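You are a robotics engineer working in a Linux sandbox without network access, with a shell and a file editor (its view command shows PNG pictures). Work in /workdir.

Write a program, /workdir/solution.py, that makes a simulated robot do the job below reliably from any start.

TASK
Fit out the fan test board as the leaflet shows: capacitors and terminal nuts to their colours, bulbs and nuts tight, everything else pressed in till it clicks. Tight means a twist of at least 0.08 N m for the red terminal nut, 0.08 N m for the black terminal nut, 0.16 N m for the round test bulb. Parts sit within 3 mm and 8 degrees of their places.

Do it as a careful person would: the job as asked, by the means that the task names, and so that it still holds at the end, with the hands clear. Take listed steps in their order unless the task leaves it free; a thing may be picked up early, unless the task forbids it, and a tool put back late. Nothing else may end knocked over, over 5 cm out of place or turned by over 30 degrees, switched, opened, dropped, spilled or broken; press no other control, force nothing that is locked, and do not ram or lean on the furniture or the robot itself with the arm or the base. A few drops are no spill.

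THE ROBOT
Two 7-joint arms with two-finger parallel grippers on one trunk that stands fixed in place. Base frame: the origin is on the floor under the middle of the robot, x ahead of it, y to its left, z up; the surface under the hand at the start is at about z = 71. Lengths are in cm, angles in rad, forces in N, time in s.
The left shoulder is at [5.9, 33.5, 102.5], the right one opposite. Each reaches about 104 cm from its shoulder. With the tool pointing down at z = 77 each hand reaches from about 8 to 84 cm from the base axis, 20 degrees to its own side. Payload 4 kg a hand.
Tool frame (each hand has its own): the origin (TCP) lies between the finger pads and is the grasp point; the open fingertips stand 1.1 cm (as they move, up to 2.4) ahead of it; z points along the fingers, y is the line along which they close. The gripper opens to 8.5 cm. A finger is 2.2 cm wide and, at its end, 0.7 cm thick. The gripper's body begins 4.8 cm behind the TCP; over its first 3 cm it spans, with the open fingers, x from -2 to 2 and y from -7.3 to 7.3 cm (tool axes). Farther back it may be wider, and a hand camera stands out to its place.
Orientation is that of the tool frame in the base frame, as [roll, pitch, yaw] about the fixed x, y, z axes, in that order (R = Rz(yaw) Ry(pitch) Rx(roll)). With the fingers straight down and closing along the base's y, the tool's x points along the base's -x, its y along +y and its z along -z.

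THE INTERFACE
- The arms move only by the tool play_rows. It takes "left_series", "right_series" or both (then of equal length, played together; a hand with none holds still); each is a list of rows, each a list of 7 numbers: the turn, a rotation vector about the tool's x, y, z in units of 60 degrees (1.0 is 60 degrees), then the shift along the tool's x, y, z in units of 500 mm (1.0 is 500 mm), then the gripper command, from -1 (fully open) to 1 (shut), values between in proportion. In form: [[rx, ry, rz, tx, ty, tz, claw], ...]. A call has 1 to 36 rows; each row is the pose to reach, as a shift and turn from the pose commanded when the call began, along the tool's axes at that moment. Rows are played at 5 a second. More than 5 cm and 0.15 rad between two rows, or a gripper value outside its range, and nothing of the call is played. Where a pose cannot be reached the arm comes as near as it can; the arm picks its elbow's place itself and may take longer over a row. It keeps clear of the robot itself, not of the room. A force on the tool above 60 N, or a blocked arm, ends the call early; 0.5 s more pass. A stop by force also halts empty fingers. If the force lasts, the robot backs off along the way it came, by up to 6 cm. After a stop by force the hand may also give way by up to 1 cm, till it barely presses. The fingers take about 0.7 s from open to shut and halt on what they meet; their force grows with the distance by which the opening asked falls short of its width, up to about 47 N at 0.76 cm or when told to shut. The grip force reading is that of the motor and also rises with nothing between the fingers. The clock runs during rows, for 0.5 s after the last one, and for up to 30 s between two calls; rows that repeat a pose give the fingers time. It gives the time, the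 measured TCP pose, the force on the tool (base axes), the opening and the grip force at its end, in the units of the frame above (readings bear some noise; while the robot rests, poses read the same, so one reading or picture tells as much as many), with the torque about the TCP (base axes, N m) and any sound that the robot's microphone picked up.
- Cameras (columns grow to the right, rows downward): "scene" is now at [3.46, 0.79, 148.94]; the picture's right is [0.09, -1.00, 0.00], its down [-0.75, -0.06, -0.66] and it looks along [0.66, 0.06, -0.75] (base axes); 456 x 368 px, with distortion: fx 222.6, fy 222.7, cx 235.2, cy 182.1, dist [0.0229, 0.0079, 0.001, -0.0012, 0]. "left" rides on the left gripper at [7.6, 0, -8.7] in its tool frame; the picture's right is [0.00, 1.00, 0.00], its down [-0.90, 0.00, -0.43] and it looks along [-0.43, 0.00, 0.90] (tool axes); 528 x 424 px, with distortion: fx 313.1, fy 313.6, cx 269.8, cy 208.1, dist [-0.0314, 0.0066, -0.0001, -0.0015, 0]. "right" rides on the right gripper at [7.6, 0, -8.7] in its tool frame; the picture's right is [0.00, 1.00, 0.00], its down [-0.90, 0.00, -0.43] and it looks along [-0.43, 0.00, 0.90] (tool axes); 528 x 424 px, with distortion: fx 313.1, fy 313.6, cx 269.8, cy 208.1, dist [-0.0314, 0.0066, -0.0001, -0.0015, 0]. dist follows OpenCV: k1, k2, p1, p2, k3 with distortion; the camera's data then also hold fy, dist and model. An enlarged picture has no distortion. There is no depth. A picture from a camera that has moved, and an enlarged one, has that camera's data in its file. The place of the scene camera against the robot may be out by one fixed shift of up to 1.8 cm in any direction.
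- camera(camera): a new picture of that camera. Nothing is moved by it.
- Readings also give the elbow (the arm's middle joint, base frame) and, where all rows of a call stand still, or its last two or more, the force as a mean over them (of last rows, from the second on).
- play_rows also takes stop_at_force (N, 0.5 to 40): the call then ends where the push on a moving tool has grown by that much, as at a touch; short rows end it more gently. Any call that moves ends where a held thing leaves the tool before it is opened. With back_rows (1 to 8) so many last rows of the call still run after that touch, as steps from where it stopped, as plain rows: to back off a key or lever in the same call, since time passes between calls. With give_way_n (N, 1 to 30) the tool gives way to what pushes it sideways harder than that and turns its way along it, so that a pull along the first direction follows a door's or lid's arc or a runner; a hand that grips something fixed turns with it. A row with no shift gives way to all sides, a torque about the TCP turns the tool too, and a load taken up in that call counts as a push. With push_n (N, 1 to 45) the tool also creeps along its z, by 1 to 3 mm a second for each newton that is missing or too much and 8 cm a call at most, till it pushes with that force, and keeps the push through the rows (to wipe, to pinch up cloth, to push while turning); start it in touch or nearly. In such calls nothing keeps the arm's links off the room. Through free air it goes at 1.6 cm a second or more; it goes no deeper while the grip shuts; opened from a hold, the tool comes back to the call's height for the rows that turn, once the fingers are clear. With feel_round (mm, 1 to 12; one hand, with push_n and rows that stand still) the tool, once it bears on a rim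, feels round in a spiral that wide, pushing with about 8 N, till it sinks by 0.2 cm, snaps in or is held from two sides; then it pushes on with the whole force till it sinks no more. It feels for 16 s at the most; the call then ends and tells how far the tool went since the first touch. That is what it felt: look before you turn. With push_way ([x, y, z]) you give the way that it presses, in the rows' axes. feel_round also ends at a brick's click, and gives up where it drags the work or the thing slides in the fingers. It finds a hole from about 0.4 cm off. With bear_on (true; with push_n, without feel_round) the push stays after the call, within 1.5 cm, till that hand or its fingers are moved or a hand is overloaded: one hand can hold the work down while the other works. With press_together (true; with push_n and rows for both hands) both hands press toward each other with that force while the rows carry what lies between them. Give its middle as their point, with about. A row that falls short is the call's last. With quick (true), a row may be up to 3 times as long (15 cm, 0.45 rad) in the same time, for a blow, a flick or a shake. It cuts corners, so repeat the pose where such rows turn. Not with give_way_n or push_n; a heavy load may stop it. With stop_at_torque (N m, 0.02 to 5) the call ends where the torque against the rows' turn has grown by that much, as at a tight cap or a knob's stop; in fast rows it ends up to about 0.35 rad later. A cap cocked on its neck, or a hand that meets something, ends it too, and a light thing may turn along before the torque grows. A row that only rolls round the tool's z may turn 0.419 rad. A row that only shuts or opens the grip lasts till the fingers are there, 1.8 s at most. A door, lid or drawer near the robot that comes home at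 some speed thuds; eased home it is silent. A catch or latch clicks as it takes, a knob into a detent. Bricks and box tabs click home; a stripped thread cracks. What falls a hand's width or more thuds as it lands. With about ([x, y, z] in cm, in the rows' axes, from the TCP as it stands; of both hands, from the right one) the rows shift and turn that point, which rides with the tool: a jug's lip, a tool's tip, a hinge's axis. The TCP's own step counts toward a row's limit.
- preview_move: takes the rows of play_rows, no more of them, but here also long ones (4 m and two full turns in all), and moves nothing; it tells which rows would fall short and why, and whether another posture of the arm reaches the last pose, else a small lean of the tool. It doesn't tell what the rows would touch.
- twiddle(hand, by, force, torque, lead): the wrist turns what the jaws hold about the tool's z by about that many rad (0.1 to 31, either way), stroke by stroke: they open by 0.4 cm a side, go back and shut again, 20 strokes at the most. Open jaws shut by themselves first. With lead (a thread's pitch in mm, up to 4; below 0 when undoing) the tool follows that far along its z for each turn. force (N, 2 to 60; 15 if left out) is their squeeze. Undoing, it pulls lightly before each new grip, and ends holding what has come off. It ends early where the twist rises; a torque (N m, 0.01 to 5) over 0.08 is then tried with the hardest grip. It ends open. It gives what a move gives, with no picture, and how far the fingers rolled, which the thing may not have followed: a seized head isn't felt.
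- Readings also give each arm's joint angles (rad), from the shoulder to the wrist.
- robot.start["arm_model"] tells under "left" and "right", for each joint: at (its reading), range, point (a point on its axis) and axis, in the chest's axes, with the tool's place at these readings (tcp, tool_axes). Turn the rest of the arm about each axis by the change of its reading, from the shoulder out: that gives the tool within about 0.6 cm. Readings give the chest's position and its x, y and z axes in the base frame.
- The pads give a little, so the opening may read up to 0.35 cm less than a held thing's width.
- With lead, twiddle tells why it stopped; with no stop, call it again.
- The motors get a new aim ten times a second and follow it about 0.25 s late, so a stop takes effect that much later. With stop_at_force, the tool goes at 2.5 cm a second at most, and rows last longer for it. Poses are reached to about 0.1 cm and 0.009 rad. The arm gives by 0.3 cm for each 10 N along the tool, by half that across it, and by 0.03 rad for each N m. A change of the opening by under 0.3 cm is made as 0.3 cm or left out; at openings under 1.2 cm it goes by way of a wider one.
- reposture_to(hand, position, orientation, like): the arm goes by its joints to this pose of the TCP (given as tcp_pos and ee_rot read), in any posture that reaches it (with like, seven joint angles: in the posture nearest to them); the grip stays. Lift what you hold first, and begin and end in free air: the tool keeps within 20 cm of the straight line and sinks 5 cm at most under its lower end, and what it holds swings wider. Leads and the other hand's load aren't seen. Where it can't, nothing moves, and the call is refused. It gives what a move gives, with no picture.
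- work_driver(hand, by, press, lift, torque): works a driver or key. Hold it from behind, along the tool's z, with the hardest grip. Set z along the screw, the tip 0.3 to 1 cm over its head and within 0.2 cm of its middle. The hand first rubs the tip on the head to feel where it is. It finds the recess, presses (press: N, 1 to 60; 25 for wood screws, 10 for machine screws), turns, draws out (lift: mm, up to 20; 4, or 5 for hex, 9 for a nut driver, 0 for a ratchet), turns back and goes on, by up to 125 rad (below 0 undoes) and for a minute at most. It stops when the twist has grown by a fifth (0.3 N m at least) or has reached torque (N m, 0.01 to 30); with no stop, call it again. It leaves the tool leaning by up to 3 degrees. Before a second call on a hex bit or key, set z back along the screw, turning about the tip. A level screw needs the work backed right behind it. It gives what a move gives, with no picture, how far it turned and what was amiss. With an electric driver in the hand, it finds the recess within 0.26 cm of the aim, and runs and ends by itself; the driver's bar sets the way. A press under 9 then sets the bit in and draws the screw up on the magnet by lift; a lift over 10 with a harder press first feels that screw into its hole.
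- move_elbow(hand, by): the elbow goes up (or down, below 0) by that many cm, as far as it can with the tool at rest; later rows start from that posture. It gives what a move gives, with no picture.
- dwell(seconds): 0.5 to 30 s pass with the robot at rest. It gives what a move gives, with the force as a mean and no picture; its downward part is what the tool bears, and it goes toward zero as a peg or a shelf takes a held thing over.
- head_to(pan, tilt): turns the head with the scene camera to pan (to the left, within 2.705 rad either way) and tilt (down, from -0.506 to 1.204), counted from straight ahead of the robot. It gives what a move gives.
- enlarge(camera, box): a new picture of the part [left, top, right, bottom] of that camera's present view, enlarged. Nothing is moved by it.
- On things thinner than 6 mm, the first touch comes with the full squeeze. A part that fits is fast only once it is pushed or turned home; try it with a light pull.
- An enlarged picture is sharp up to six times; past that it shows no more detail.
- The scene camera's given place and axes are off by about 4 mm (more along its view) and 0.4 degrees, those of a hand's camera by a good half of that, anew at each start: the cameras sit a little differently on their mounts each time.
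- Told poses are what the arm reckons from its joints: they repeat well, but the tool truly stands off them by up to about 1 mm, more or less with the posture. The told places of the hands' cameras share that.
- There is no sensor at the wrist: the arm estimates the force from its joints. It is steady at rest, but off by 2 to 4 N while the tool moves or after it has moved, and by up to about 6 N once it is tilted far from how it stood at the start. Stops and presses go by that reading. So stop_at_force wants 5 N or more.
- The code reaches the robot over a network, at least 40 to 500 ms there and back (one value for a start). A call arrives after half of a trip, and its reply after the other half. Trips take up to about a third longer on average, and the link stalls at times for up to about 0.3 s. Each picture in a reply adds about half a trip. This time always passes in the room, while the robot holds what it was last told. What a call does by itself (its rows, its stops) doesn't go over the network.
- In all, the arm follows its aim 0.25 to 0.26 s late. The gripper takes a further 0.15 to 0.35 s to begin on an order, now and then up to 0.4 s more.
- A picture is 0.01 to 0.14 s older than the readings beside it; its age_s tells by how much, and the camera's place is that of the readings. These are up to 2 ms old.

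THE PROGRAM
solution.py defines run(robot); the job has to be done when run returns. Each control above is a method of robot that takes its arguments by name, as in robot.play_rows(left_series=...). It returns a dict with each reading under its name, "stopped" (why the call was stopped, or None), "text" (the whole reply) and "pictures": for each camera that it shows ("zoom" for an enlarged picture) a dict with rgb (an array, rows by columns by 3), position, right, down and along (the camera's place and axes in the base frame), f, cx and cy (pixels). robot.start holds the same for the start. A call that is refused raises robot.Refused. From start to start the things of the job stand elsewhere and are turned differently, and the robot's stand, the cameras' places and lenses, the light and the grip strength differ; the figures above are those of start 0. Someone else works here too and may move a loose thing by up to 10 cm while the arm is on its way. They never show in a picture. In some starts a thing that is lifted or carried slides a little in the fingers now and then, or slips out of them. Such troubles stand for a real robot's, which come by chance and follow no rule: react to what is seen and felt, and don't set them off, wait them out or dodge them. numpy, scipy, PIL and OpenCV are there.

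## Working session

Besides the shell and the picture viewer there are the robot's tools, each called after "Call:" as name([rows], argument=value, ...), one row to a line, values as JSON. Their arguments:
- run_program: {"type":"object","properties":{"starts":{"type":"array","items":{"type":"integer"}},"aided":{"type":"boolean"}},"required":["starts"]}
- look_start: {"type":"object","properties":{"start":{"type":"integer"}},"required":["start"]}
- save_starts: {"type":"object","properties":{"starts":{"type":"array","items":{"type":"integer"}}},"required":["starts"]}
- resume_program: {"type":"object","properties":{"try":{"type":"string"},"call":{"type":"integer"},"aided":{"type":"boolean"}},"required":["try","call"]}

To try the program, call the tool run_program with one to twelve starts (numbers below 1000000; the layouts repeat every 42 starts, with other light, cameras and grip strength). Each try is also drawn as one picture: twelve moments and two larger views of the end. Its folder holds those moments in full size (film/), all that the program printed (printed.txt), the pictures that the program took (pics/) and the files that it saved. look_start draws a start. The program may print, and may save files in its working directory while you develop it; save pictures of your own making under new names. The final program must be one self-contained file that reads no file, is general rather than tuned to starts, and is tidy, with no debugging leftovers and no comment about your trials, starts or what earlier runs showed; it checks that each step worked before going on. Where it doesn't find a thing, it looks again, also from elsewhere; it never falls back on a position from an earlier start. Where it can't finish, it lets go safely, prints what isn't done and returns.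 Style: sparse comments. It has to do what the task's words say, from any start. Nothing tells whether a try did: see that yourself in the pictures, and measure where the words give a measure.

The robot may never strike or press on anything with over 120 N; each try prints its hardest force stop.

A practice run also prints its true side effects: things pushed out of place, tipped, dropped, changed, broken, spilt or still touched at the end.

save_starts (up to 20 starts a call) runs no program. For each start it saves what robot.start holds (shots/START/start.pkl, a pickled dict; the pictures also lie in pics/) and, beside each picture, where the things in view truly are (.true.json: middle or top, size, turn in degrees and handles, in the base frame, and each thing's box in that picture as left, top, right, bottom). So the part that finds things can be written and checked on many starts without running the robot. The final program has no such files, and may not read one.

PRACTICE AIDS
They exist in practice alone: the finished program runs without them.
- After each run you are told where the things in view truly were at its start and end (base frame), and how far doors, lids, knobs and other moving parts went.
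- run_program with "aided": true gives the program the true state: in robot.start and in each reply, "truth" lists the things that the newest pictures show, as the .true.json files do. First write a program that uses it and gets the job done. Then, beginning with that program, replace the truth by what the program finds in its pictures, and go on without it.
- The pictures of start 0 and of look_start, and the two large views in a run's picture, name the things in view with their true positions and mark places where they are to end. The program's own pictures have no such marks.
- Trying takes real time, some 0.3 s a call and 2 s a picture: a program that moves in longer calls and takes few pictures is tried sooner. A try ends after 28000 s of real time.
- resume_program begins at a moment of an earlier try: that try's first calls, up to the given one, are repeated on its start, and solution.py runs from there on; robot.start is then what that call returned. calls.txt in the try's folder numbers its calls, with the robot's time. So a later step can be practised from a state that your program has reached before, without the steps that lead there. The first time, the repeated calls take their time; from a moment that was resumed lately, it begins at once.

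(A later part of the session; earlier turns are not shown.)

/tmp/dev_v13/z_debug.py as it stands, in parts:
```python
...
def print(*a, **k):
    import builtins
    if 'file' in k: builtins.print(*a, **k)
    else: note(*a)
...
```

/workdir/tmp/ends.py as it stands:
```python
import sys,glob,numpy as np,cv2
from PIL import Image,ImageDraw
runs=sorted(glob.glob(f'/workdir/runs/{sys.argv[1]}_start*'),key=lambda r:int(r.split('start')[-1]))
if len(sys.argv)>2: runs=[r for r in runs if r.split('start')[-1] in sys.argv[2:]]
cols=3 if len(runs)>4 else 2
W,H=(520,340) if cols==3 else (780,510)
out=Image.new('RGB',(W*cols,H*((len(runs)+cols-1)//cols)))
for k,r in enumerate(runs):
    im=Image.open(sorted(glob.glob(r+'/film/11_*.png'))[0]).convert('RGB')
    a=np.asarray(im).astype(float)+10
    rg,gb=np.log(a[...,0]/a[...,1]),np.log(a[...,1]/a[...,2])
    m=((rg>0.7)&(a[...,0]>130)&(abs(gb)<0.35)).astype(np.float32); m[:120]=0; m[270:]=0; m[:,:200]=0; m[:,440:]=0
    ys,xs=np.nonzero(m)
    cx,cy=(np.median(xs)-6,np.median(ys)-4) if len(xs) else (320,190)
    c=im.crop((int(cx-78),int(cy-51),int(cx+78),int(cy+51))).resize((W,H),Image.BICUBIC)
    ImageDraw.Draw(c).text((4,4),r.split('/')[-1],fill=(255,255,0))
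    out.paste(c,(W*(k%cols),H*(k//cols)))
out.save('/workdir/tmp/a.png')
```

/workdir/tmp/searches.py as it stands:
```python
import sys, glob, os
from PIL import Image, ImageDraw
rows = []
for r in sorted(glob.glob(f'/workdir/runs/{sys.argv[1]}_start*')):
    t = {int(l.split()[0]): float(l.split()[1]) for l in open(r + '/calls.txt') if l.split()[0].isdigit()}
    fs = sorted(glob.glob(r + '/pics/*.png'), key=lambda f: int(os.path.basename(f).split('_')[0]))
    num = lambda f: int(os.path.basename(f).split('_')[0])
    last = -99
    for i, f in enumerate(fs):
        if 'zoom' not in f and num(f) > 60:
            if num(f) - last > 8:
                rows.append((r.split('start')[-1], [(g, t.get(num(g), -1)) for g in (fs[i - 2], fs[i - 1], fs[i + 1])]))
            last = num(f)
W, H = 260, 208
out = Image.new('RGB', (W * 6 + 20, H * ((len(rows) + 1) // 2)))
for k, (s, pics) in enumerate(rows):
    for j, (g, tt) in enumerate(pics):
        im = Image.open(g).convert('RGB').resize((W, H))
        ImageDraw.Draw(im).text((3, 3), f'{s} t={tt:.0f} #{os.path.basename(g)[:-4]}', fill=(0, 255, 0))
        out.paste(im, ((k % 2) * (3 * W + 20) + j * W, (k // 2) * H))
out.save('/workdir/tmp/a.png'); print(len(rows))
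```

Call:
run_program(starts=[505,508,511,514,517,520,523,526,529,532,535,538])

```text
start 505: the program ran to its end; ended at 2296 s after 1060 calls; force stops 0; side effects: none; picture: runs/043_start505/film.png
truly, at the start (base frame, cm): fan test board middle [70.5, 4.0, 74.7], turned -90.0 degrees; white rocker module middle [52.6, -6.2, 72.1], turned -64.0 degrees; white rocker module middle [65.0, -24.3, 72.9], turned -68.0 degrees; white rocker module middle [52.2, -30.7, 72.9], turned 135.0 degrees; white rocker module middle [59.2, -36.6, 72.9], turned -20.0 degrees; cream regulator module middle [53.7, -12.9, 73.5], turned 25.0 degrees; black regulator knob middle [72.1, -23.1, 72.7], turned 79.0 degrees; red neon lens middle [52.6, -24.6, 72.6], turned 81.0 degrees; white test capacitor middle [79.5, -19.9, 72.6], turned -51.0 degrees; yellow test capacitor middle [74.4, -35.5, 73.0], turned 178.0 degrees; blue test capacitor middle [86.7, -28.6, 72.2], turned 101.0 degrees; green test capacitor middle [86.4, -20.4, 72.2], turned -13.0 degrees; porcelain fuse carrier middle [63.3, 38.4, 72.9], turned 107.0 degrees; porcelain fuse carrier middle [61.5, 28.2, 72.8], turned -164.0 degrees; porcelain fuse carrier middle [52.6, 34.2, 72.8], turned 151.0 degrees; black shorting link middle [52.2, 27.2, 72.5], turned 161.0 degrees
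truly, at the end (base frame, cm): fan test board middle [70.3, 4.1, 74.7], turned -90.0 degrees; white rocker module middle [70.3, -0.6, 76.0], turned -90.0 degrees; white rocker module middle [70.3, 3.7, 76.0], turned 90.0 degrees; white rocker module middle [70.2, -4.9, 76.0], turned -90.0 degrees; white rocker module middle [70.2, -9.2, 76.0], turned 90.0 degrees; cream regulator module middle [70.3, 15.3, 76.3], turned 90.0 degrees; black regulator knob middle [70.3, 15.3, 78.0], turned 155.0 degrees; red neon lens middle [70.3, 9.1, 75.9], turned 109.0 degrees; white test capacitor middle [77.5, 3.6, 77.9], turned 169.0 degrees; yellow test capacitor middle [77.5, -0.7, 77.9], turned -153.0 degrees; blue test capacitor middle [77.4, -5.0, 77.9], turned -55.0 degrees; green test capacitor middle [77.4, -9.3, 77.9], turned -120.0 degrees; porcelain fuse carrier middle [63.2, 8.7, 77.7], turned -90.0 degrees; porcelain fuse carrier middle [63.2, 17.1, 77.7], turned 90.0 degrees; porcelain fuse carrier middle [63.2, 12.9, 77.6], turned 90.0 degrees; black shorting link middle [63.1, 3.7, 76.3], turned -90.0 degrees

start 508: the program ran to its end; ended at 2292 s after 1036 calls; force stops 1, the hardest at 60 N; side effects: none; picture: runs/043_start508/film.png
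truly, at the start (base frame, cm): fan test board middle [70.5, -1.0, 74.7], turned -90.0 degrees; white rocker module middle [60.3, -37.9, 72.9], turned 140.0 degrees; white rocker module middle [54.8, -12.8, 72.1], turned 136.0 degrees; white rocker module middle [56.6, -28.1, 72.9], turned 106.0 degrees; white rocker module middle [76.3, -42.0, 72.9], turned -25.0 degrees; cream regulator module middle [53.6, -21.4, 73.7], turned 59.0 degrees; black regulator knob middle [51.7, -37.0, 72.7], turned 75.0 degrees; red neon lens middle [51.5, -30.8, 72.6], turned 80.0 degrees; white test capacitor middle [84.5, -20.9, 72.2], turned -51.0 degrees; yellow test capacitor middle [82.5, -25.7, 72.2], turned -126.0 degrees; blue test capacitor middle [80.8, -35.4, 72.2], turned 174.0 degrees; green test capacitor middle [85.1, -29.7, 72.2], turned 48.0 degrees; porcelain fuse carrier middle [64.7, 37.5, 73.7], turned -90.0 degrees; porcelain fuse carrier middle [64.7, 29.5, 73.7], turned -90.0 degrees; porcelain fuse carrier middle [57.2, 19.5, 72.8], turned -128.0 degrees; black shorting link middle [56.2, 39.0, 73.6], turned -90.0 degrees
truly, at the end (base frame, cm): fan test board middle [70.4, -1.0, 74.7], turned -90.0 degrees; white rocker module middle [70.4, -10.0, 76.0], turned 90.0 degrees; white rocker module middle [70.4, -5.7, 76.0], turned -90.0 degrees; white rocker module middle [70.4, -14.3, 76.0], turned 90.0 degrees; white rocker module middle [70.4, -1.4, 76.0], turned 91.0 degrees; cream regulator module middle [70.3, 10.2, 76.3], turned 90.0 degrees; black regulator knob middle [70.3, 10.2, 78.0], turned 90.0 degrees; red neon lens middle [70.3, 4.0, 75.9], turned -155.0 degrees; white test capacitor middle [77.6, -1.4, 77.9], turned -60.0 degrees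; yellow test capacitor middle [77.6, -5.7, 77.9], turned -134.0 degrees; blue test capacitor middle [77.6, -10.0, 77.9], turned 26.0 degrees; green test capacitor middle [77.6, -14.3, 77.9], turned -105.0 degrees; porcelain fuse carrier middle [63.1, 7.7, 77.7], turned 90.0 degrees; porcelain fuse carrier middle [63.2, 3.5, 77.7], turned -90.0 degrees; porcelain fuse carrier middle [63.1, 11.9, 77.7], turned 90.0 degrees; black shorting link middle [63.2, -1.5, 76.3], turned 90.0 degrees

start 511: the program ran to its end; ended at 1979 s after 909 calls; force stops 0; side effects: none; picture: runs/043_start511/film.png
truly, at the start (base frame, cm): fan test board middle [55.5, -11.0, 74.7], turned -90.0 degrees; white rocker module middle [47.7, -30.6, 72.9], turned 174.0 degrees; white rocker module middle [55.2, -30.8, 72.9], turned 44.0 degrees; white rocker module middle [47.6, -49.0, 72.9], turned -74.0 degrees; white rocker module middle [40.5, -53.8, 72.9], turned -87.0 degrees; cream regulator module middle [43.6, -43.1, 73.7], turned -76.0 degrees; black regulator knob middle [37.1, -20.3, 71.9], turned -172.0 degrees; red neon lens middle [54.3, -36.5, 72.6], turned 110.0 degrees; white test capacitor middle [61.6, -40.4, 73.0], turned -154.0 degrees; yellow test capacitor middle [70.3, -35.4, 72.2], turned -1.0 degrees; blue test capacitor middle [71.1, -46.8, 72.2], turned -105.0 degrees; green test capacitor middle [58.3, -51.1, 73.0], turned -36.0 degrees; porcelain fuse carrier middle [44.0, 28.6, 72.9], turned -60.0 degrees; porcelain fuse carrier middle [43.3, 10.8, 72.8], turned -105.0 degrees; porcelain fuse carrier middle [50.4, 12.4, 73.7], turned -86.0 degrees; black shorting link middle [37.1, 17.7, 72.5], turned -154.0 degrees
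truly, at the end (base frame, cm): fan test board middle [55.4, -10.9, 74.7], turned -90.0 degrees; white rocker module middle [55.4, -24.2, 76.0], turned 90.0 degrees; white rocker module middle [55.4, -11.3, 76.0], turned -90.0 degrees; white rocker module middle [55.4, -19.9, 76.0], turned 90.0 degrees; white rocker module middle [55.4, -15.6, 76.0], turned 90.0 degrees; cream regulator module middle [55.5, 0.3, 76.3], turned -90.0 degrees; black regulator knob middle [55.5, 0.3, 78.0], turned -68.0 degrees; red neon lens middle [55.4, -5.9, 75.9], turned -90.0 degrees; white test capacitor middle [62.6, -11.4, 77.9], turned -63.0 degrees; yellow test capacitor middle [62.6, -15.7, 77.9], turned -60.0 degrees; blue test capacitor middle [62.6, -20.0, 77.9], turned 45.0 degrees; green test capacitor middle [62.6, -24.3, 77.9], turned -86.0 degrees; porcelain fuse carrier middle [48.3, 2.1, 77.7], turned 90.0 degrees; porcelain fuse carrier middle [48.3, -2.1, 77.7], turned -90.0 degrees; porcelain fuse carrier middle [48.3, -6.3, 77.7], turned -90.0 degrees; black shorting link middle [48.2, -11.3, 76.3], turned -90.0 degrees

start 514: the program ran to its end; ended at 2062 s after 1016 calls; force stops 0; side effects: none; picture: runs/043_start514/film.png
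truly, at the start (base frame, cm): fan test board middle [70.5, -11.0, 74.7], turned -90.0 degrees; white rocker module middle [66.5, -46.3, 72.9], turned -107.0 degrees; white rocker module middle [61.2, -40.1, 72.9], turned -93.0 degrees; white rocker module middle [66.0, -38.3, 72.9], turned 172.0 degrees; white rocker module middle [69.3, -56.0, 72.4], turned -82.0 degrees; cream regulator module middle [52.8, -41.5, 73.7], turned -42.0 degrees; black regulator knob middle [51.5, -31.6, 72.7], turned 72.0 degrees; red neon lens middle [61.7, -32.4, 72.6], turned 174.0 degrees; white test capacitor middle [80.0, -38.5, 72.2], turned 109.0 degrees; yellow test capacitor middle [90.1, -44.3, 72.2], turned -52.0 degrees; blue test capacitor middle [80.5, -31.2, 72.2], turned -136.0 degrees; green test capacitor middle [85.2, -54.0, 72.2], turned -36.0 degrees; porcelain fuse carrier middle [64.8, 27.4, 73.7], turned -90.0 degrees; porcelain fuse carrier middle [64.9, 19.4, 73.7], turned -90.0 degrees; porcelain fuse carrier middle [59.1, 29.0, 72.9], turned -16.0 degrees; black shorting link middle [59.5, 12.0, 72.5], turned -38.0 degrees
truly, at the end (base frame, cm): fan test board middle [70.4, -11.0, 74.7], turned -90.0 degrees; white rocker module middle [70.4, -15.7, 76.0], turned 90.0 degrees; white rocker module middle [70.4, -24.3, 76.0], turned -90.0 degrees; white rocker module middle [70.4, -20.0, 76.0], turned -89.0 degrees; white rocker module middle [70.4, -11.4, 76.0], turned -90.0 degrees; cream regulator module middle [70.4, 0.2, 76.3], turned -90.0 degrees; black regulator knob middle [70.4, 0.2, 78.0], turned 10.0 degrees; red neon lens middle [70.4, -6.0, 75.9], turned -33.0 degrees; white test capacitor middle [77.6, -11.4, 77.9], turned -15.0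 degrees; yellow test capacitor middle [77.6, -15.7, 77.9], turned -149.0 degrees; blue test capacitor middle [77.6, -20.0, 77.9], turned -152.0 degrees; green test capacitor middle [77.6, -24.3, 77.9], turned -76.0 degrees; porcelain fuse carrier middle [63.2, -2.2, 77.6], turned 90.0 degrees; porcelain fuse carrier middle [63.2, -6.4, 77.7], turned -90.0 degrees; porcelain fuse carrier middle [63.2, 2.0, 77.7], turned 90.0 degrees; black shorting link middle [63.2, -11.4, 76.3], turned -90.0 degrees

start 517: the program ran to its end; ended at 2292 s after 1031 calls; force stops 1, the hardest at 60 N; side effects: none; picture: runs/043_start517/film.png
truly, at the start (base frame, cm): fan test board middle [70.5, -1.0, 74.7], turned -90.0 degrees; white rocker module middle [68.2, -38.9, 72.9], turned -84.0 degrees; white rocker module middle [53.2, -10.3, 72.1], turned -177.0 degrees; white rocker module middle [71.8, -26.7, 72.9], turned 103.0 degrees; white rocker module middle [59.6, -42.0, 72.9], turned 164.0 degrees; cream regulator module middle [54.5, -20.8, 73.7], turned 134.0 degrees; black regulator knob middle [60.5, -29.5, 72.7], turned 33.0 degrees; red neon lens middle [67.2, -29.0, 72.6], turned 85.0 degrees; white test capacitor middle [72.5, -32.2, 73.0], turned -74.0 degrees; yellow test capacitor middle [80.5, -25.2, 72.2], turned 88.0 degrees; blue test capacitor middle [85.2, -20.8, 72.2], turned 7.0 degrees; green test capacitor middle [78.7, -20.8, 72.7], turned 32.0 degrees; porcelain fuse carrier middle [60.0, 39.0, 72.9], turned -43.0 degrees; porcelain fuse carrier middle [51.7, 39.6, 72.8], turned 177.0 degrees; porcelain fuse carrier middle [64.7, 21.5, 73.7], turned -90.0 degrees; black shorting link middle [54.9, 10.9, 71.7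], turned -149.0 degrees
truly, at the end (base frame, cm): fan test board middle [70.2, -1.1, 74.7], turned -89.0 degrees; white rocker module middle [70.2, -1.5, 76.0], turned 91.0 degrees; white rocker module middle [70.3, -5.8, 76.0], turned -89.0 degrees; white rocker module middle [70.4, -14.4, 76.0], turned 91.0 degrees; white rocker module middle [70.3, -10.1, 76.0], turned 91.0 degrees; cream regulator module middle [70.0, 10.1, 76.3], turned 90.0 degrees; black regulator knob middle [70.0, 10.1, 78.0], turned 19.0 degrees; red neon lens middle [70.1, 3.9, 75.9], turned 87.0 degrees; white test capacitor middle [77.4, -1.4, 77.9], turned 32.0 degrees; yellow test capacitor middle [77.5, -5.7, 77.9], turned -137.0 degrees; blue test capacitor middle [77.5, -10.0, 77.9], turned -59.0 degrees; green test capacitor middle [77.6, -14.3, 77.9], turned 16.0 degrees; porcelain fuse carrier middle [62.8, 11.8, 77.7], turned -89.0 degrees; porcelain fuse carrier middle [62.9, 7.6, 77.6], turned 91.0 degrees; porcelain fuse carrier middle [63.0, 3.4, 77.6], turned 91.0 degrees; black shorting link middle [63.1, -5.9, 76.3], turned -89.0 degrees

start 520: the program ran to its end; ended at 2436 s after 993 calls; force stops 0; side effects: none; picture: runs/043_start520/film.png
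truly, at the start (base frame, cm): fan test board middle [65.5, -1.0, 74.7], turned -90.0 degrees; white rocker module middle [46.4, -28.7, 72.9], turned 164.0 degrees; white rocker module middle [66.5, -20.4, 72.9], turned 74.0 degrees; white rocker module middle [49.4, -10.5, 72.1], turned 86.0 degrees; white rocker module middle [46.3, -40.3, 72.9], turned 136.0 degrees; cream regulator module middle [48.0, -16.6, 73.3], turned -108.0 degrees; black regulator knob middle [50.7, -34.3, 72.7], turned -116.0 degrees; red neon lens middle [56.9, -22.1, 72.6], turned 9.0 degrees; white test capacitor middle [67.4, -38.3, 73.0], turned 108.0 degrees; yellow test capacitor middle [82.9, -32.4, 72.2], turned -55.0 degrees; blue test capacitor middle [74.7, -34.4, 72.6], turned -46.0 degrees; green test capacitor middle [80.5, -21.5, 72.2], turned -26.0 degrees; porcelain fuse carrier middle [54.8, 37.3, 72.8], turned -14.0 degrees; porcelain fuse carrier middle [48.8, 32.1, 72.8], turned -97.0 degrees; porcelain fuse carrier middle [57.1, 27.9, 73.0], turned 76.0 degrees; black shorting link middle [55.3, 32.5, 72.5], turned 41.0 degrees
truly, at the end (base frame, cm): fan test board middle [65.5, -1.1, 74.7], turned -90.0 degrees; white rocker module middle [65.5, -5.8, 76.0], turned 90.0 degrees; white rocker module middle [65.5, -10.1, 76.0], turned -90.0 degrees; white rocker module middle [65.4, -14.4, 76.0], turned -90.0 degrees; white rocker module middle [65.5, -1.5, 76.0], turned 90.0 degrees; cream regulator module middle [65.5, 10.1, 76.3], turned -90.0 degrees; black regulator knob middle [65.5, 10.1, 78.0], turned -86.0 degrees; red neon lens middle [65.5, 3.9, 75.9], turned -101.0 degrees; white test capacitor middle [72.7, -1.5, 77.9], turned -141.0 degrees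; yellow test capacitor middle [72.7, -5.8, 77.9], turned -75.0 degrees; blue test capacitor middle [72.7, -10.1, 77.9], turned 135.0 degrees; green test capacitor middle [72.7, -14.4, 77.9], turned -61.0 degrees; porcelain fuse carrier middle [58.3, 11.9, 77.7], turned 90.0 degrees; porcelain fuse carrier middle [58.3, 3.5, 77.7], turned 90.0 degrees; porcelain fuse carrier middle [58.3, 7.7, 77.7], turned -90.0 degrees; black shorting link middle [58.3, -5.8, 76.3], turned -90.0 degrees

start 523: the program ran to its end; ended at 2028 s after 956 calls; force stops 0; side effects: none; picture: runs/043_start523/film.png
truly, at the start (base frame, cm): fan test board middle [60.5, 4.0, 74.7], turned -90.0 degrees; white rocker module middle [57.4, -18.9, 72.9], turned -124.0 degrees; white rocker module middle [56.2, -23.4, 73.3], turned -90.0 degrees; white rocker module middle [52.1, -29.6, 72.9], turned 161.0 degrees; white rocker module middle [58.0, -37.8, 72.9], turned 93.0 degrees; cream regulator module middle [47.0, -20.4, 73.7], turned 13.0 degrees; black regulator knob middle [43.8, -10.9, 71.9], turned 106.0 degrees; red neon lens middle [42.9, -29.1, 72.6], turned -149.0 degrees; white test capacitor middle [62.6, -17.4, 73.0], turned -164.0 degrees; yellow test capacitor middle [69.9, -25.4, 72.2], turned 104.0 degrees; blue test capacitor middle [73.6, -16.0, 72.2], turned 140.0 degrees; green test capacitor middle [73.8, -35.4, 72.2], turned -85.0 degrees; porcelain fuse carrier middle [44.0, 27.3, 72.8], turned -152.0 degrees; porcelain fuse carrier middle [43.2, 33.8, 72.8], turned -76.0 degrees; porcelain fuse carrier middle [50.3, 35.1, 72.9], turned 122.0 degrees; black shorting link middle [46.2, 44.0, 73.6], turned -90.0 degrees
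truly, at the end (base frame, cm): fan test board middle [60.5, 4.0, 74.7], turned -90.0 degrees; white rocker module middle [60.5, -9.3, 76.0], turned 90.0 degrees; white rocker module middle [60.5, 3.6, 76.0], turned 90.0 degrees; white rocker module middle [60.5, -0.7, 76.0], turned 90.0 degrees; white rocker module middle [60.5, -5.0, 76.0], turned -90.0 degrees; cream regulator module middle [60.5, 15.2, 76.3], turned -90.0 degrees; black regulator knob middle [60.5, 15.2, 78.0], turned 123.0 degrees; red neon lens middle [60.5, 9.0, 75.9], turned -95.0 degrees; white test capacitor middle [67.7, 3.6, 77.9], turned -168.0 degrees; yellow test capacitor middle [67.7, -0.7, 77.9], turned -60.0 degrees; blue test capacitor middle [67.7, -5.0, 77.9], turned -165.0 degrees; green test capacitor middle [67.7, -9.3, 77.9], turned -45.0 degrees; porcelain fuse carrier middle [53.3, 12.8, 77.7], turned -90.0 degrees; porcelain fuse carrier middle [53.3, 8.6, 77.7], turned 90.0 degrees; porcelain fuse carrier middle [53.3, 17.0, 77.7], turned -90.0 degrees; black shorting link middle [53.3, 3.6, 76.3], turned 90.0 degrees

start 526: the program ran to its end; ended at 2056 s after 964 calls; force stops 1, the hardest at 60 N; side effects: none; picture: runs/043_start526/film.png
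truly, at the start (base frame, cm): fan test board middle [60.5, -6.0, 74.7], turned -90.0 degrees; white rocker module middle [60.2, -29.2, 72.9], turned 2.0 degrees; white rocker module middle [50.6, -43.3, 72.9], turned 29.0 degrees; white rocker module middle [43.4, -19.3, 72.1], turned 92.0 degrees; white rocker module middle [41.1, -46.1, 72.9], turned -179.0 degrees; cream regulator module middle [42.2, -33.4, 73.7], turned 123.0 degrees; black regulator knob middle [54.2, -36.3, 72.7], turned -60.0 degrees; red neon lens middle [60.8, -34.2, 72.6], turned -11.0 degrees; white test capacitor middle [69.3, -38.7, 72.6], turned -50.0 degrees; yellow test capacitor middle [71.6, -32.3, 72.2], turned -175.0 degrees; blue test capacitor middle [70.8, -44.6, 72.2], turned 37.0 degrees; green test capacitor middle [64.9, -24.7, 73.0], turned -3.0 degrees; porcelain fuse carrier middle [56.9, 33.0, 73.7], turned -91.0 degrees; porcelain fuse carrier middle [49.6, 21.2, 72.8], turned 173.0 degrees; porcelain fuse carrier middle [44.9, 9.4, 72.0], turned -150.0 degrees; black shorting link middle [44.1, 31.8, 72.5], turned 141.0 degrees
truly, at the end (base frame, cm): fan test board middle [60.2, -6.1, 74.7], turned -90.0 degrees; white rocker module middle [60.2, -19.4, 76.0], turned -90.0 degrees; white rocker module middle [60.2, -6.5, 76.0], turned 90.0 degrees; white rocker module middle [60.2, -10.8, 76.0], turned 90.0 degrees; white rocker module middle [60.2, -15.1, 76.0], turned -90.0 degrees; cream regulator module middle [60.2, 5.1, 76.3], turned 90.0 degrees; black regulator knob middle [60.2, 5.1, 78.0], turned -150.0 degrees; red neon lens middle [60.2, -1.1, 75.9], turned 94.0 degrees; white test capacitor middle [67.4, -6.5, 77.9], turned -7.0 degrees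; yellow test capacitor middle [67.4, -10.8, 77.9], turned -41.0 degrees; blue test capacitor middle [67.4, -15.1, 77.9], turned -36.0 degrees; green test capacitor middle [67.4, -19.4, 78.0], turned -100.0 degrees; porcelain fuse carrier middle [53.0, 6.9, 77.7], turned 90.0 degrees; porcelain fuse carrier middle [53.0, -1.5, 77.7], turned -90.0 degrees; porcelain fuse carrier middle [53.0, 2.7, 77.7], turned -90.0 degrees; black shorting link middle [53.0, -10.8, 76.3], turned -90.0 degrees

start 529: the program ran to its end; ended at 2453 s after 1188 calls; force stops 0; side effects: none; picture: runs/043_start529/film.png
truly, at the start (base frame, cm): fan test board middle [65.5, -6.0, 74.7], turned -90.0 degrees; white rocker module middle [50.4, -18.1, 72.1], turned -121.0 degrees; white rocker module middle [46.3, -34.8, 72.9], turned -176.0 degrees; white rocker module middle [56.9, -38.5, 72.9], turned -122.0 degrees; white rocker module middle [57.7, -48.4, 72.9], turned -117.0 degrees; cream regulator module middle [52.3, -30.5, 73.7], turned 72.0 degrees; black regulator knob middle [47.8, -44.0, 72.7], turned -44.0 degrees; red neon lens middle [58.2, -43.4, 72.6], turned 100.0 degrees; white test capacitor middle [80.3, -44.1, 72.2], turned 95.0 degrees; yellow test capacitor middle [77.6, -26.2, 72.2], turned 38.0 degrees; blue test capacitor middle [75.2, -35.1, 72.2], turned -165.0 degrees; green test capacitor middle [68.1, -35.3, 73.0], turned 129.0 degrees; porcelain fuse carrier middle [53.1, 30.2, 72.9], turned 83.0 degrees; porcelain fuse carrier middle [59.7, 24.5, 73.7], turned -90.0 degrees; porcelain fuse carrier middle [59.7, 16.5, 73.7], turned -90.0 degrees; black shorting link middle [51.2, 34.0, 73.6], turned -90.0 degrees
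truly, at the end (base frame, cm): fan test board middle [65.4, -6.0, 74.7], turned -90.0 degrees; white rocker module middle [65.4, -15.0, 76.0], turned 90.0 degrees; white rocker module middle [65.4, -6.4, 76.0], turned -90.0 degrees; white rocker module middle [65.4, -10.7, 75.9], turned 90.0 degrees; white rocker module middle [65.4, -19.3, 76.0], turned -90.0 degrees; cream regulator module middle [65.4, 5.2, 76.3], turned 90.0 degrees; black regulator knob middle [65.4, 5.2, 78.0], turned -73.0 degrees; red neon lens middle [65.4, -1.0, 75.9], turned -46.0 degrees; white test capacitor middle [72.6, -6.5, 77.9], turned -135.0 degrees; yellow test capacitor middle [72.6, -10.7, 78.0], turned -134.0 degrees; blue test capacitor middle [72.6, -15.1, 77.9], turned 33.0 degrees; green test capacitor middle [72.6, -19.4, 77.9], turned 92.0 degrees; porcelain fuse carrier middle [58.2, -1.4, 77.7], turned 90.0 degrees; porcelain fuse carrier middle [58.2, 7.0, 77.7], turned 90.0 degrees; porcelain fuse carrier middle [58.2, 2.8, 77.7], turned 90.0 degrees; black shorting link middle [58.2, -6.4, 76.3], turned 90.0 degrees

start 532: the program ran to its end; ended at 2155 s after 897 calls; force stops 0; side effects: none; picture: runs/043_start532/film.png
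truly, at the start (base frame, cm): fan test board middle [55.5, -11.0, 74.7], turned -90.0 degrees; white rocker module middle [51.2, -32.2, 73.3], turned -90.0 degrees; white rocker module middle [48.2, -39.1, 72.9], turned -162.0 degrees; white rocker module middle [54.8, -46.4, 72.9], turned -180.0 degrees; white rocker module middle [35.9, -44.4, 72.9], turned 177.0 degrees; cream regulator module middle [38.6, -35.2, 73.7], turned 12.0 degrees; black regulator knob middle [39.4, -20.3, 71.9], turned 174.0 degrees; red neon lens middle [44.0, -40.5, 72.6], turned -56.0 degrees; white test capacitor middle [60.1, -34.7, 73.0], turned -30.0 degrees; yellow test capacitor middle [65.6, -50.0, 72.2], turned 167.0 degrees; blue test capacitor middle [66.5, -38.3, 72.2], turned -112.0 degrees; green test capacitor middle [68.7, -35.6, 72.2], turned 84.0 degrees; porcelain fuse carrier middle [49.7, 27.5, 73.7], turned -90.0 degrees; porcelain fuse carrier middle [36.9, 5.4, 72.5], turned -109.0 degrees; porcelain fuse carrier middle [45.5, 14.9, 72.8], turned 10.0 degrees; black shorting link middle [37.1, 29.0, 72.5], turned 171.0 degrees
truly, at the end (base frame, cm): fan test board middle [55.5, -11.0, 74.7], turned -90.0 degrees; white rocker module middle [55.5, -11.4, 76.0], turned -90.0 degrees; white rocker module middle [55.5, -15.7, 76.0], turned 91.0 degrees; white rocker module middle [55.6, -24.3, 76.0], turned -89.0 degrees; white rocker module middle [55.6, -20.0, 76.0], turned -90.0 degrees; cream regulator module middle [55.4, 0.2, 76.3], turned 91.0 degrees; black regulator knob middle [55.4, 0.2, 78.0], turned -5.0 degrees; red neon lens middle [55.5, -6.0, 75.9], turned -42.0 degrees; white test capacitor middle [62.7, -11.3, 77.9], turned -169.0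 degrees; yellow test capacitor middle [62.8, -15.6, 77.9], turned -62.0 degrees; blue test capacitor middle [62.8, -19.9, 78.0], turned -128.0 degrees; green test capacitor middle [62.8, -24.2, 77.9], turned 174.0 degrees; porcelain fuse carrier middle [48.3, -6.4, 77.7], turned 90.0 degrees; porcelain fuse carrier middle [48.3, 2.0, 77.7], turned 90.0 degrees; porcelain fuse carrier middle [48.3, -2.2, 77.6], turned -90.0 degrees; black shorting link middle [48.4, -15.7, 76.3], turned -90.0 degrees

start 535: the program ran to its end; ended at 2332 s after 1006 calls; force stops 0; side effects: none; picture: runs/043_start535/film.png
truly, at the start (base frame, cm): fan test board middle [65.5, 9.0, 74.7], turned -90.0 degrees; white rocker module middle [49.1, -3.9, 72.1], turned 56.0 degrees; white rocker module middle [57.2, -23.6, 72.9], turned 46.0 degrees; white rocker module middle [62.7, -23.8, 72.9], turned -118.0 degrees; white rocker module middle [45.0, -21.7, 72.7], turned -180.0 degrees; cream regulator module middle [48.5, -15.0, 73.7], turned 172.0 degrees; black regulator knob middle [48.0, -27.2, 72.7], turned -108.0 degrees; red neon lens middle [57.1, -13.0, 72.6], turned -174.0 degrees; white test capacitor middle [68.4, -29.4, 73.0], turned 151.0 degrees; yellow test capacitor middle [83.5, -26.1, 72.2], turned 125.0 degrees; blue test capacitor middle [79.3, -17.0, 72.2], turned 157.0 degrees; green test capacitor middle [71.3, -22.1, 73.0], turned 156.0 degrees; porcelain fuse carrier middle [56.5, 49.4, 72.9], turned -165.0 degrees; porcelain fuse carrier middle [57.4, 40.9, 72.8], turned 154.0 degrees; porcelain fuse carrier middle [61.4, 32.4, 73.7], turned -87.0 degrees; black shorting link middle [51.9, 49.3, 73.6], turned -87.0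 degrees
truly, at the end (base frame, cm): fan test board middle [65.5, 8.9, 74.7], turned -90.0 degrees; white rocker module middle [65.5, -0.1, 76.0], turned -90.0 degrees; white rocker module middle [65.5, 8.5, 76.0], turned -90.0 degrees; white rocker module middle [65.5, 4.2, 76.0], turned 90.0 degrees; white rocker module middle [65.4, -4.4, 76.0], turned 89.0 degrees; cream regulator module middle [65.5, 20.1, 76.3], turned -90.0 degrees; black regulator knob middle [65.5, 20.1, 78.0], turned -160.0 degrees; red neon lens middle [65.5, 13.9, 75.9], turned 151.0 degrees; white test capacitor middle [72.7, 8.5, 77.9], turned 87.0 degrees; yellow test capacitor middle [72.7, 4.2, 77.9], turned 49.0 degrees; blue test capacitor middle [72.7, -0.1, 77.9], turned -14.0 degrees; green test capacitor middle [72.6, -4.4, 77.9], turned 34.0 degrees; porcelain fuse carrier middle [58.4, 22.0, 77.7], turned 90.0 degrees; porcelain fuse carrier middle [58.4, 17.8, 77.7], turned 90.0 degrees; porcelain fuse carrier middle [58.3, 13.6, 77.7], turned -90.0 degrees; black shorting link middle [58.3, 8.6, 76.3], turned 90.0 degrees

start 538: the program ran to its end; ended at 1883 s after 911 calls; force stops 0; side effects: none; picture: runs/043_start538/film.png
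truly, at the start (base frame, cm): fan test board middle [60.5, 9.0, 74.7], turned -90.0 degrees; white rocker module middle [44.0, -2.0, 72.1], turned 1.0 degrees; white rocker module middle [51.2, -11.0, 72.9], turned -75.0 degrees; white rocker module middle [59.3, -24.5, 72.9], turned 138.0 degrees; white rocker module middle [44.2, -31.2, 72.9], turned -143.0 degrees; cream regulator module middle [44.9, -7.6, 73.5], turned -71.0 degrees; black regulator knob middle [50.9, -23.2, 72.7], turned 21.0 degrees; red neon lens middle [59.2, -10.5, 72.6], turned -14.0 degrees; white test capacitor middle [72.0, -19.3, 72.2], turned -17.0 degrees; yellow test capacitor middle [76.1, -10.7, 72.2], turned -40.0 degrees; blue test capacitor middle [76.2, -29.1, 72.2], turned -82.0 degrees; green test capacitor middle [76.6, -22.5, 72.2], turned 175.0 degrees; porcelain fuse carrier middle [56.2, 48.4, 73.7], turned -91.0 degrees; porcelain fuse carrier middle [56.0, 40.4, 73.7], turned -91.0 degrees; porcelain fuse carrier middle [53.1, 35.7, 72.8], turned -112.0 degrees; black shorting link middle [50.1, 47.9, 72.5], turned -167.0 degrees
truly, at the end (base frame, cm): fan test board middle [60.4, 9.0, 74.7], turned -90.0 degrees; white rocker module middle [60.3, -4.3, 76.0], turned -90.0 degrees; white rocker module middle [60.4, 8.6, 76.0], turned 90.0 degrees; white rocker module middle [60.4, 4.3, 76.0], turned 90.0 degrees; white rocker module middle [60.4, 0.0, 76.0], turned 90.0 degrees; cream regulator module middle [60.5, 20.2, 76.3], turned 90.0 degrees; black regulator knob middle [60.5, 20.2, 78.0], turned 4.0 degrees; red neon lens middle [60.5, 14.0, 75.9], turned -2.0 degrees; white test capacitor middle [67.6, 8.6, 77.9], turned 50.0 degrees; yellow test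 capacitor middle [67.6, 4.3, 77.9], turned 104.0 degrees; blue test capacitor middle [67.6, 0.0, 77.9], turned -45.0 degrees; green test capacitor middle [67.5, -4.3, 77.9], turned -137.0 degrees; porcelain fuse carrier middle [53.3, 13.7, 77.7], turned 90.0 degrees; porcelain fuse carrier middle [53.3, 17.9, 77.7], turned -90.0 degrees; porcelain fuse carrier middle [53.3, 22.1, 77.7], turned 90.0 degrees; black shorting link middle [53.2, 4.4, 76.3], turned 89.0 degrees
```

```bash
cd /workdir && md5sum solution.py tmp/final_v13.py && python3 tmp/ends.py 043 && cp tmp/a.png tmp/ends043.png && python3 tmp/order.py 043 "{505:(70.35,4.05,0),508:(70.4,-1,0),511:(55.45,-10.95,0),514:(70.4,-11,0),517:(70.3,-1.05,0),520:(65.5,-1.05,0),523:(60.5,4,0),526:(60.3,-6.05,0),529:(65.45,-6,0),532:(55.5,-11,0),535:(65.5,8.95,0),538:(60.45,9,0)}"; python3 tmp/searches.py 043; cp tmp/a.png tmp/searches043.png; python3 -c "
from PIL import Image
for n in ('tmp/ends043.png','tmp/searches043.png'): print(n, Image.open(n).size)"
```

```text
8bd0182c3ae73c644709b779b601be69  solution.py
8bd0182c3ae73c644709b779b601be69  tmp/final_v13.py
505 0 1 2 3 5 4 5 4 6 7 8 9 10 11 12 13 14 15 16 17 18 19 | searches 3
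508 0 1 2 3 5 4 5 6 7 8 9 10 11 12 13 14 15 16 17 18 19 | searches 0
511 0 1 2 3 4 5 4 5 6 7 8 9 10 11 12 13 14 15 16 17 18 19 | searches 0
514 0 1 2 3 5 4 5 4 5 6 7 8 9 10 11 12 13 14 15 16 17 18 19 | searches 0
517 0 1 2 3 5 4 5 4 5 4 5 4 6 7 8 9 10 11 12 13 14 15 16 17 18 19 | searches 0
520 0 1 2 3 5 4 5 4 5 6 7 8 9 10 11 12 13 14 15 16 17 18 19 | searches 2
523 0 1 2 3 4 5 4 5 6 7 8 9 10 11 12 13 14 15 16 17 18 19 | searches 1
526 0 1 2 3 4 5 4 5 6 7 8 9 10 11 12 13 14 15 16 17 18 19 | searches 3
529 0 1 2 3 5 4 5 4 5 6 7 8 9 10 14 11 12 13 14 15 16 17 18 19 | searches 6
532 0 17 1 2 3 5 4 5 4 5 6 7 8 9 10 11 12 13 14 15 16 17 18 19 | searches 0
535 0 1 2 3 5 4 5 4 5 6 7 8 9 10 11 12 13 14 15 16 17 18 19 | searches 3
538 0 1 2 3 4 5 4 5 6 7 8 9 10 14 11 12 13 14 15 16 17 19 18 19 18 19 | searches 1
19
tmp/ends043.png (1560, 1360)
tmp/searches043.png (1580, 2080)
```

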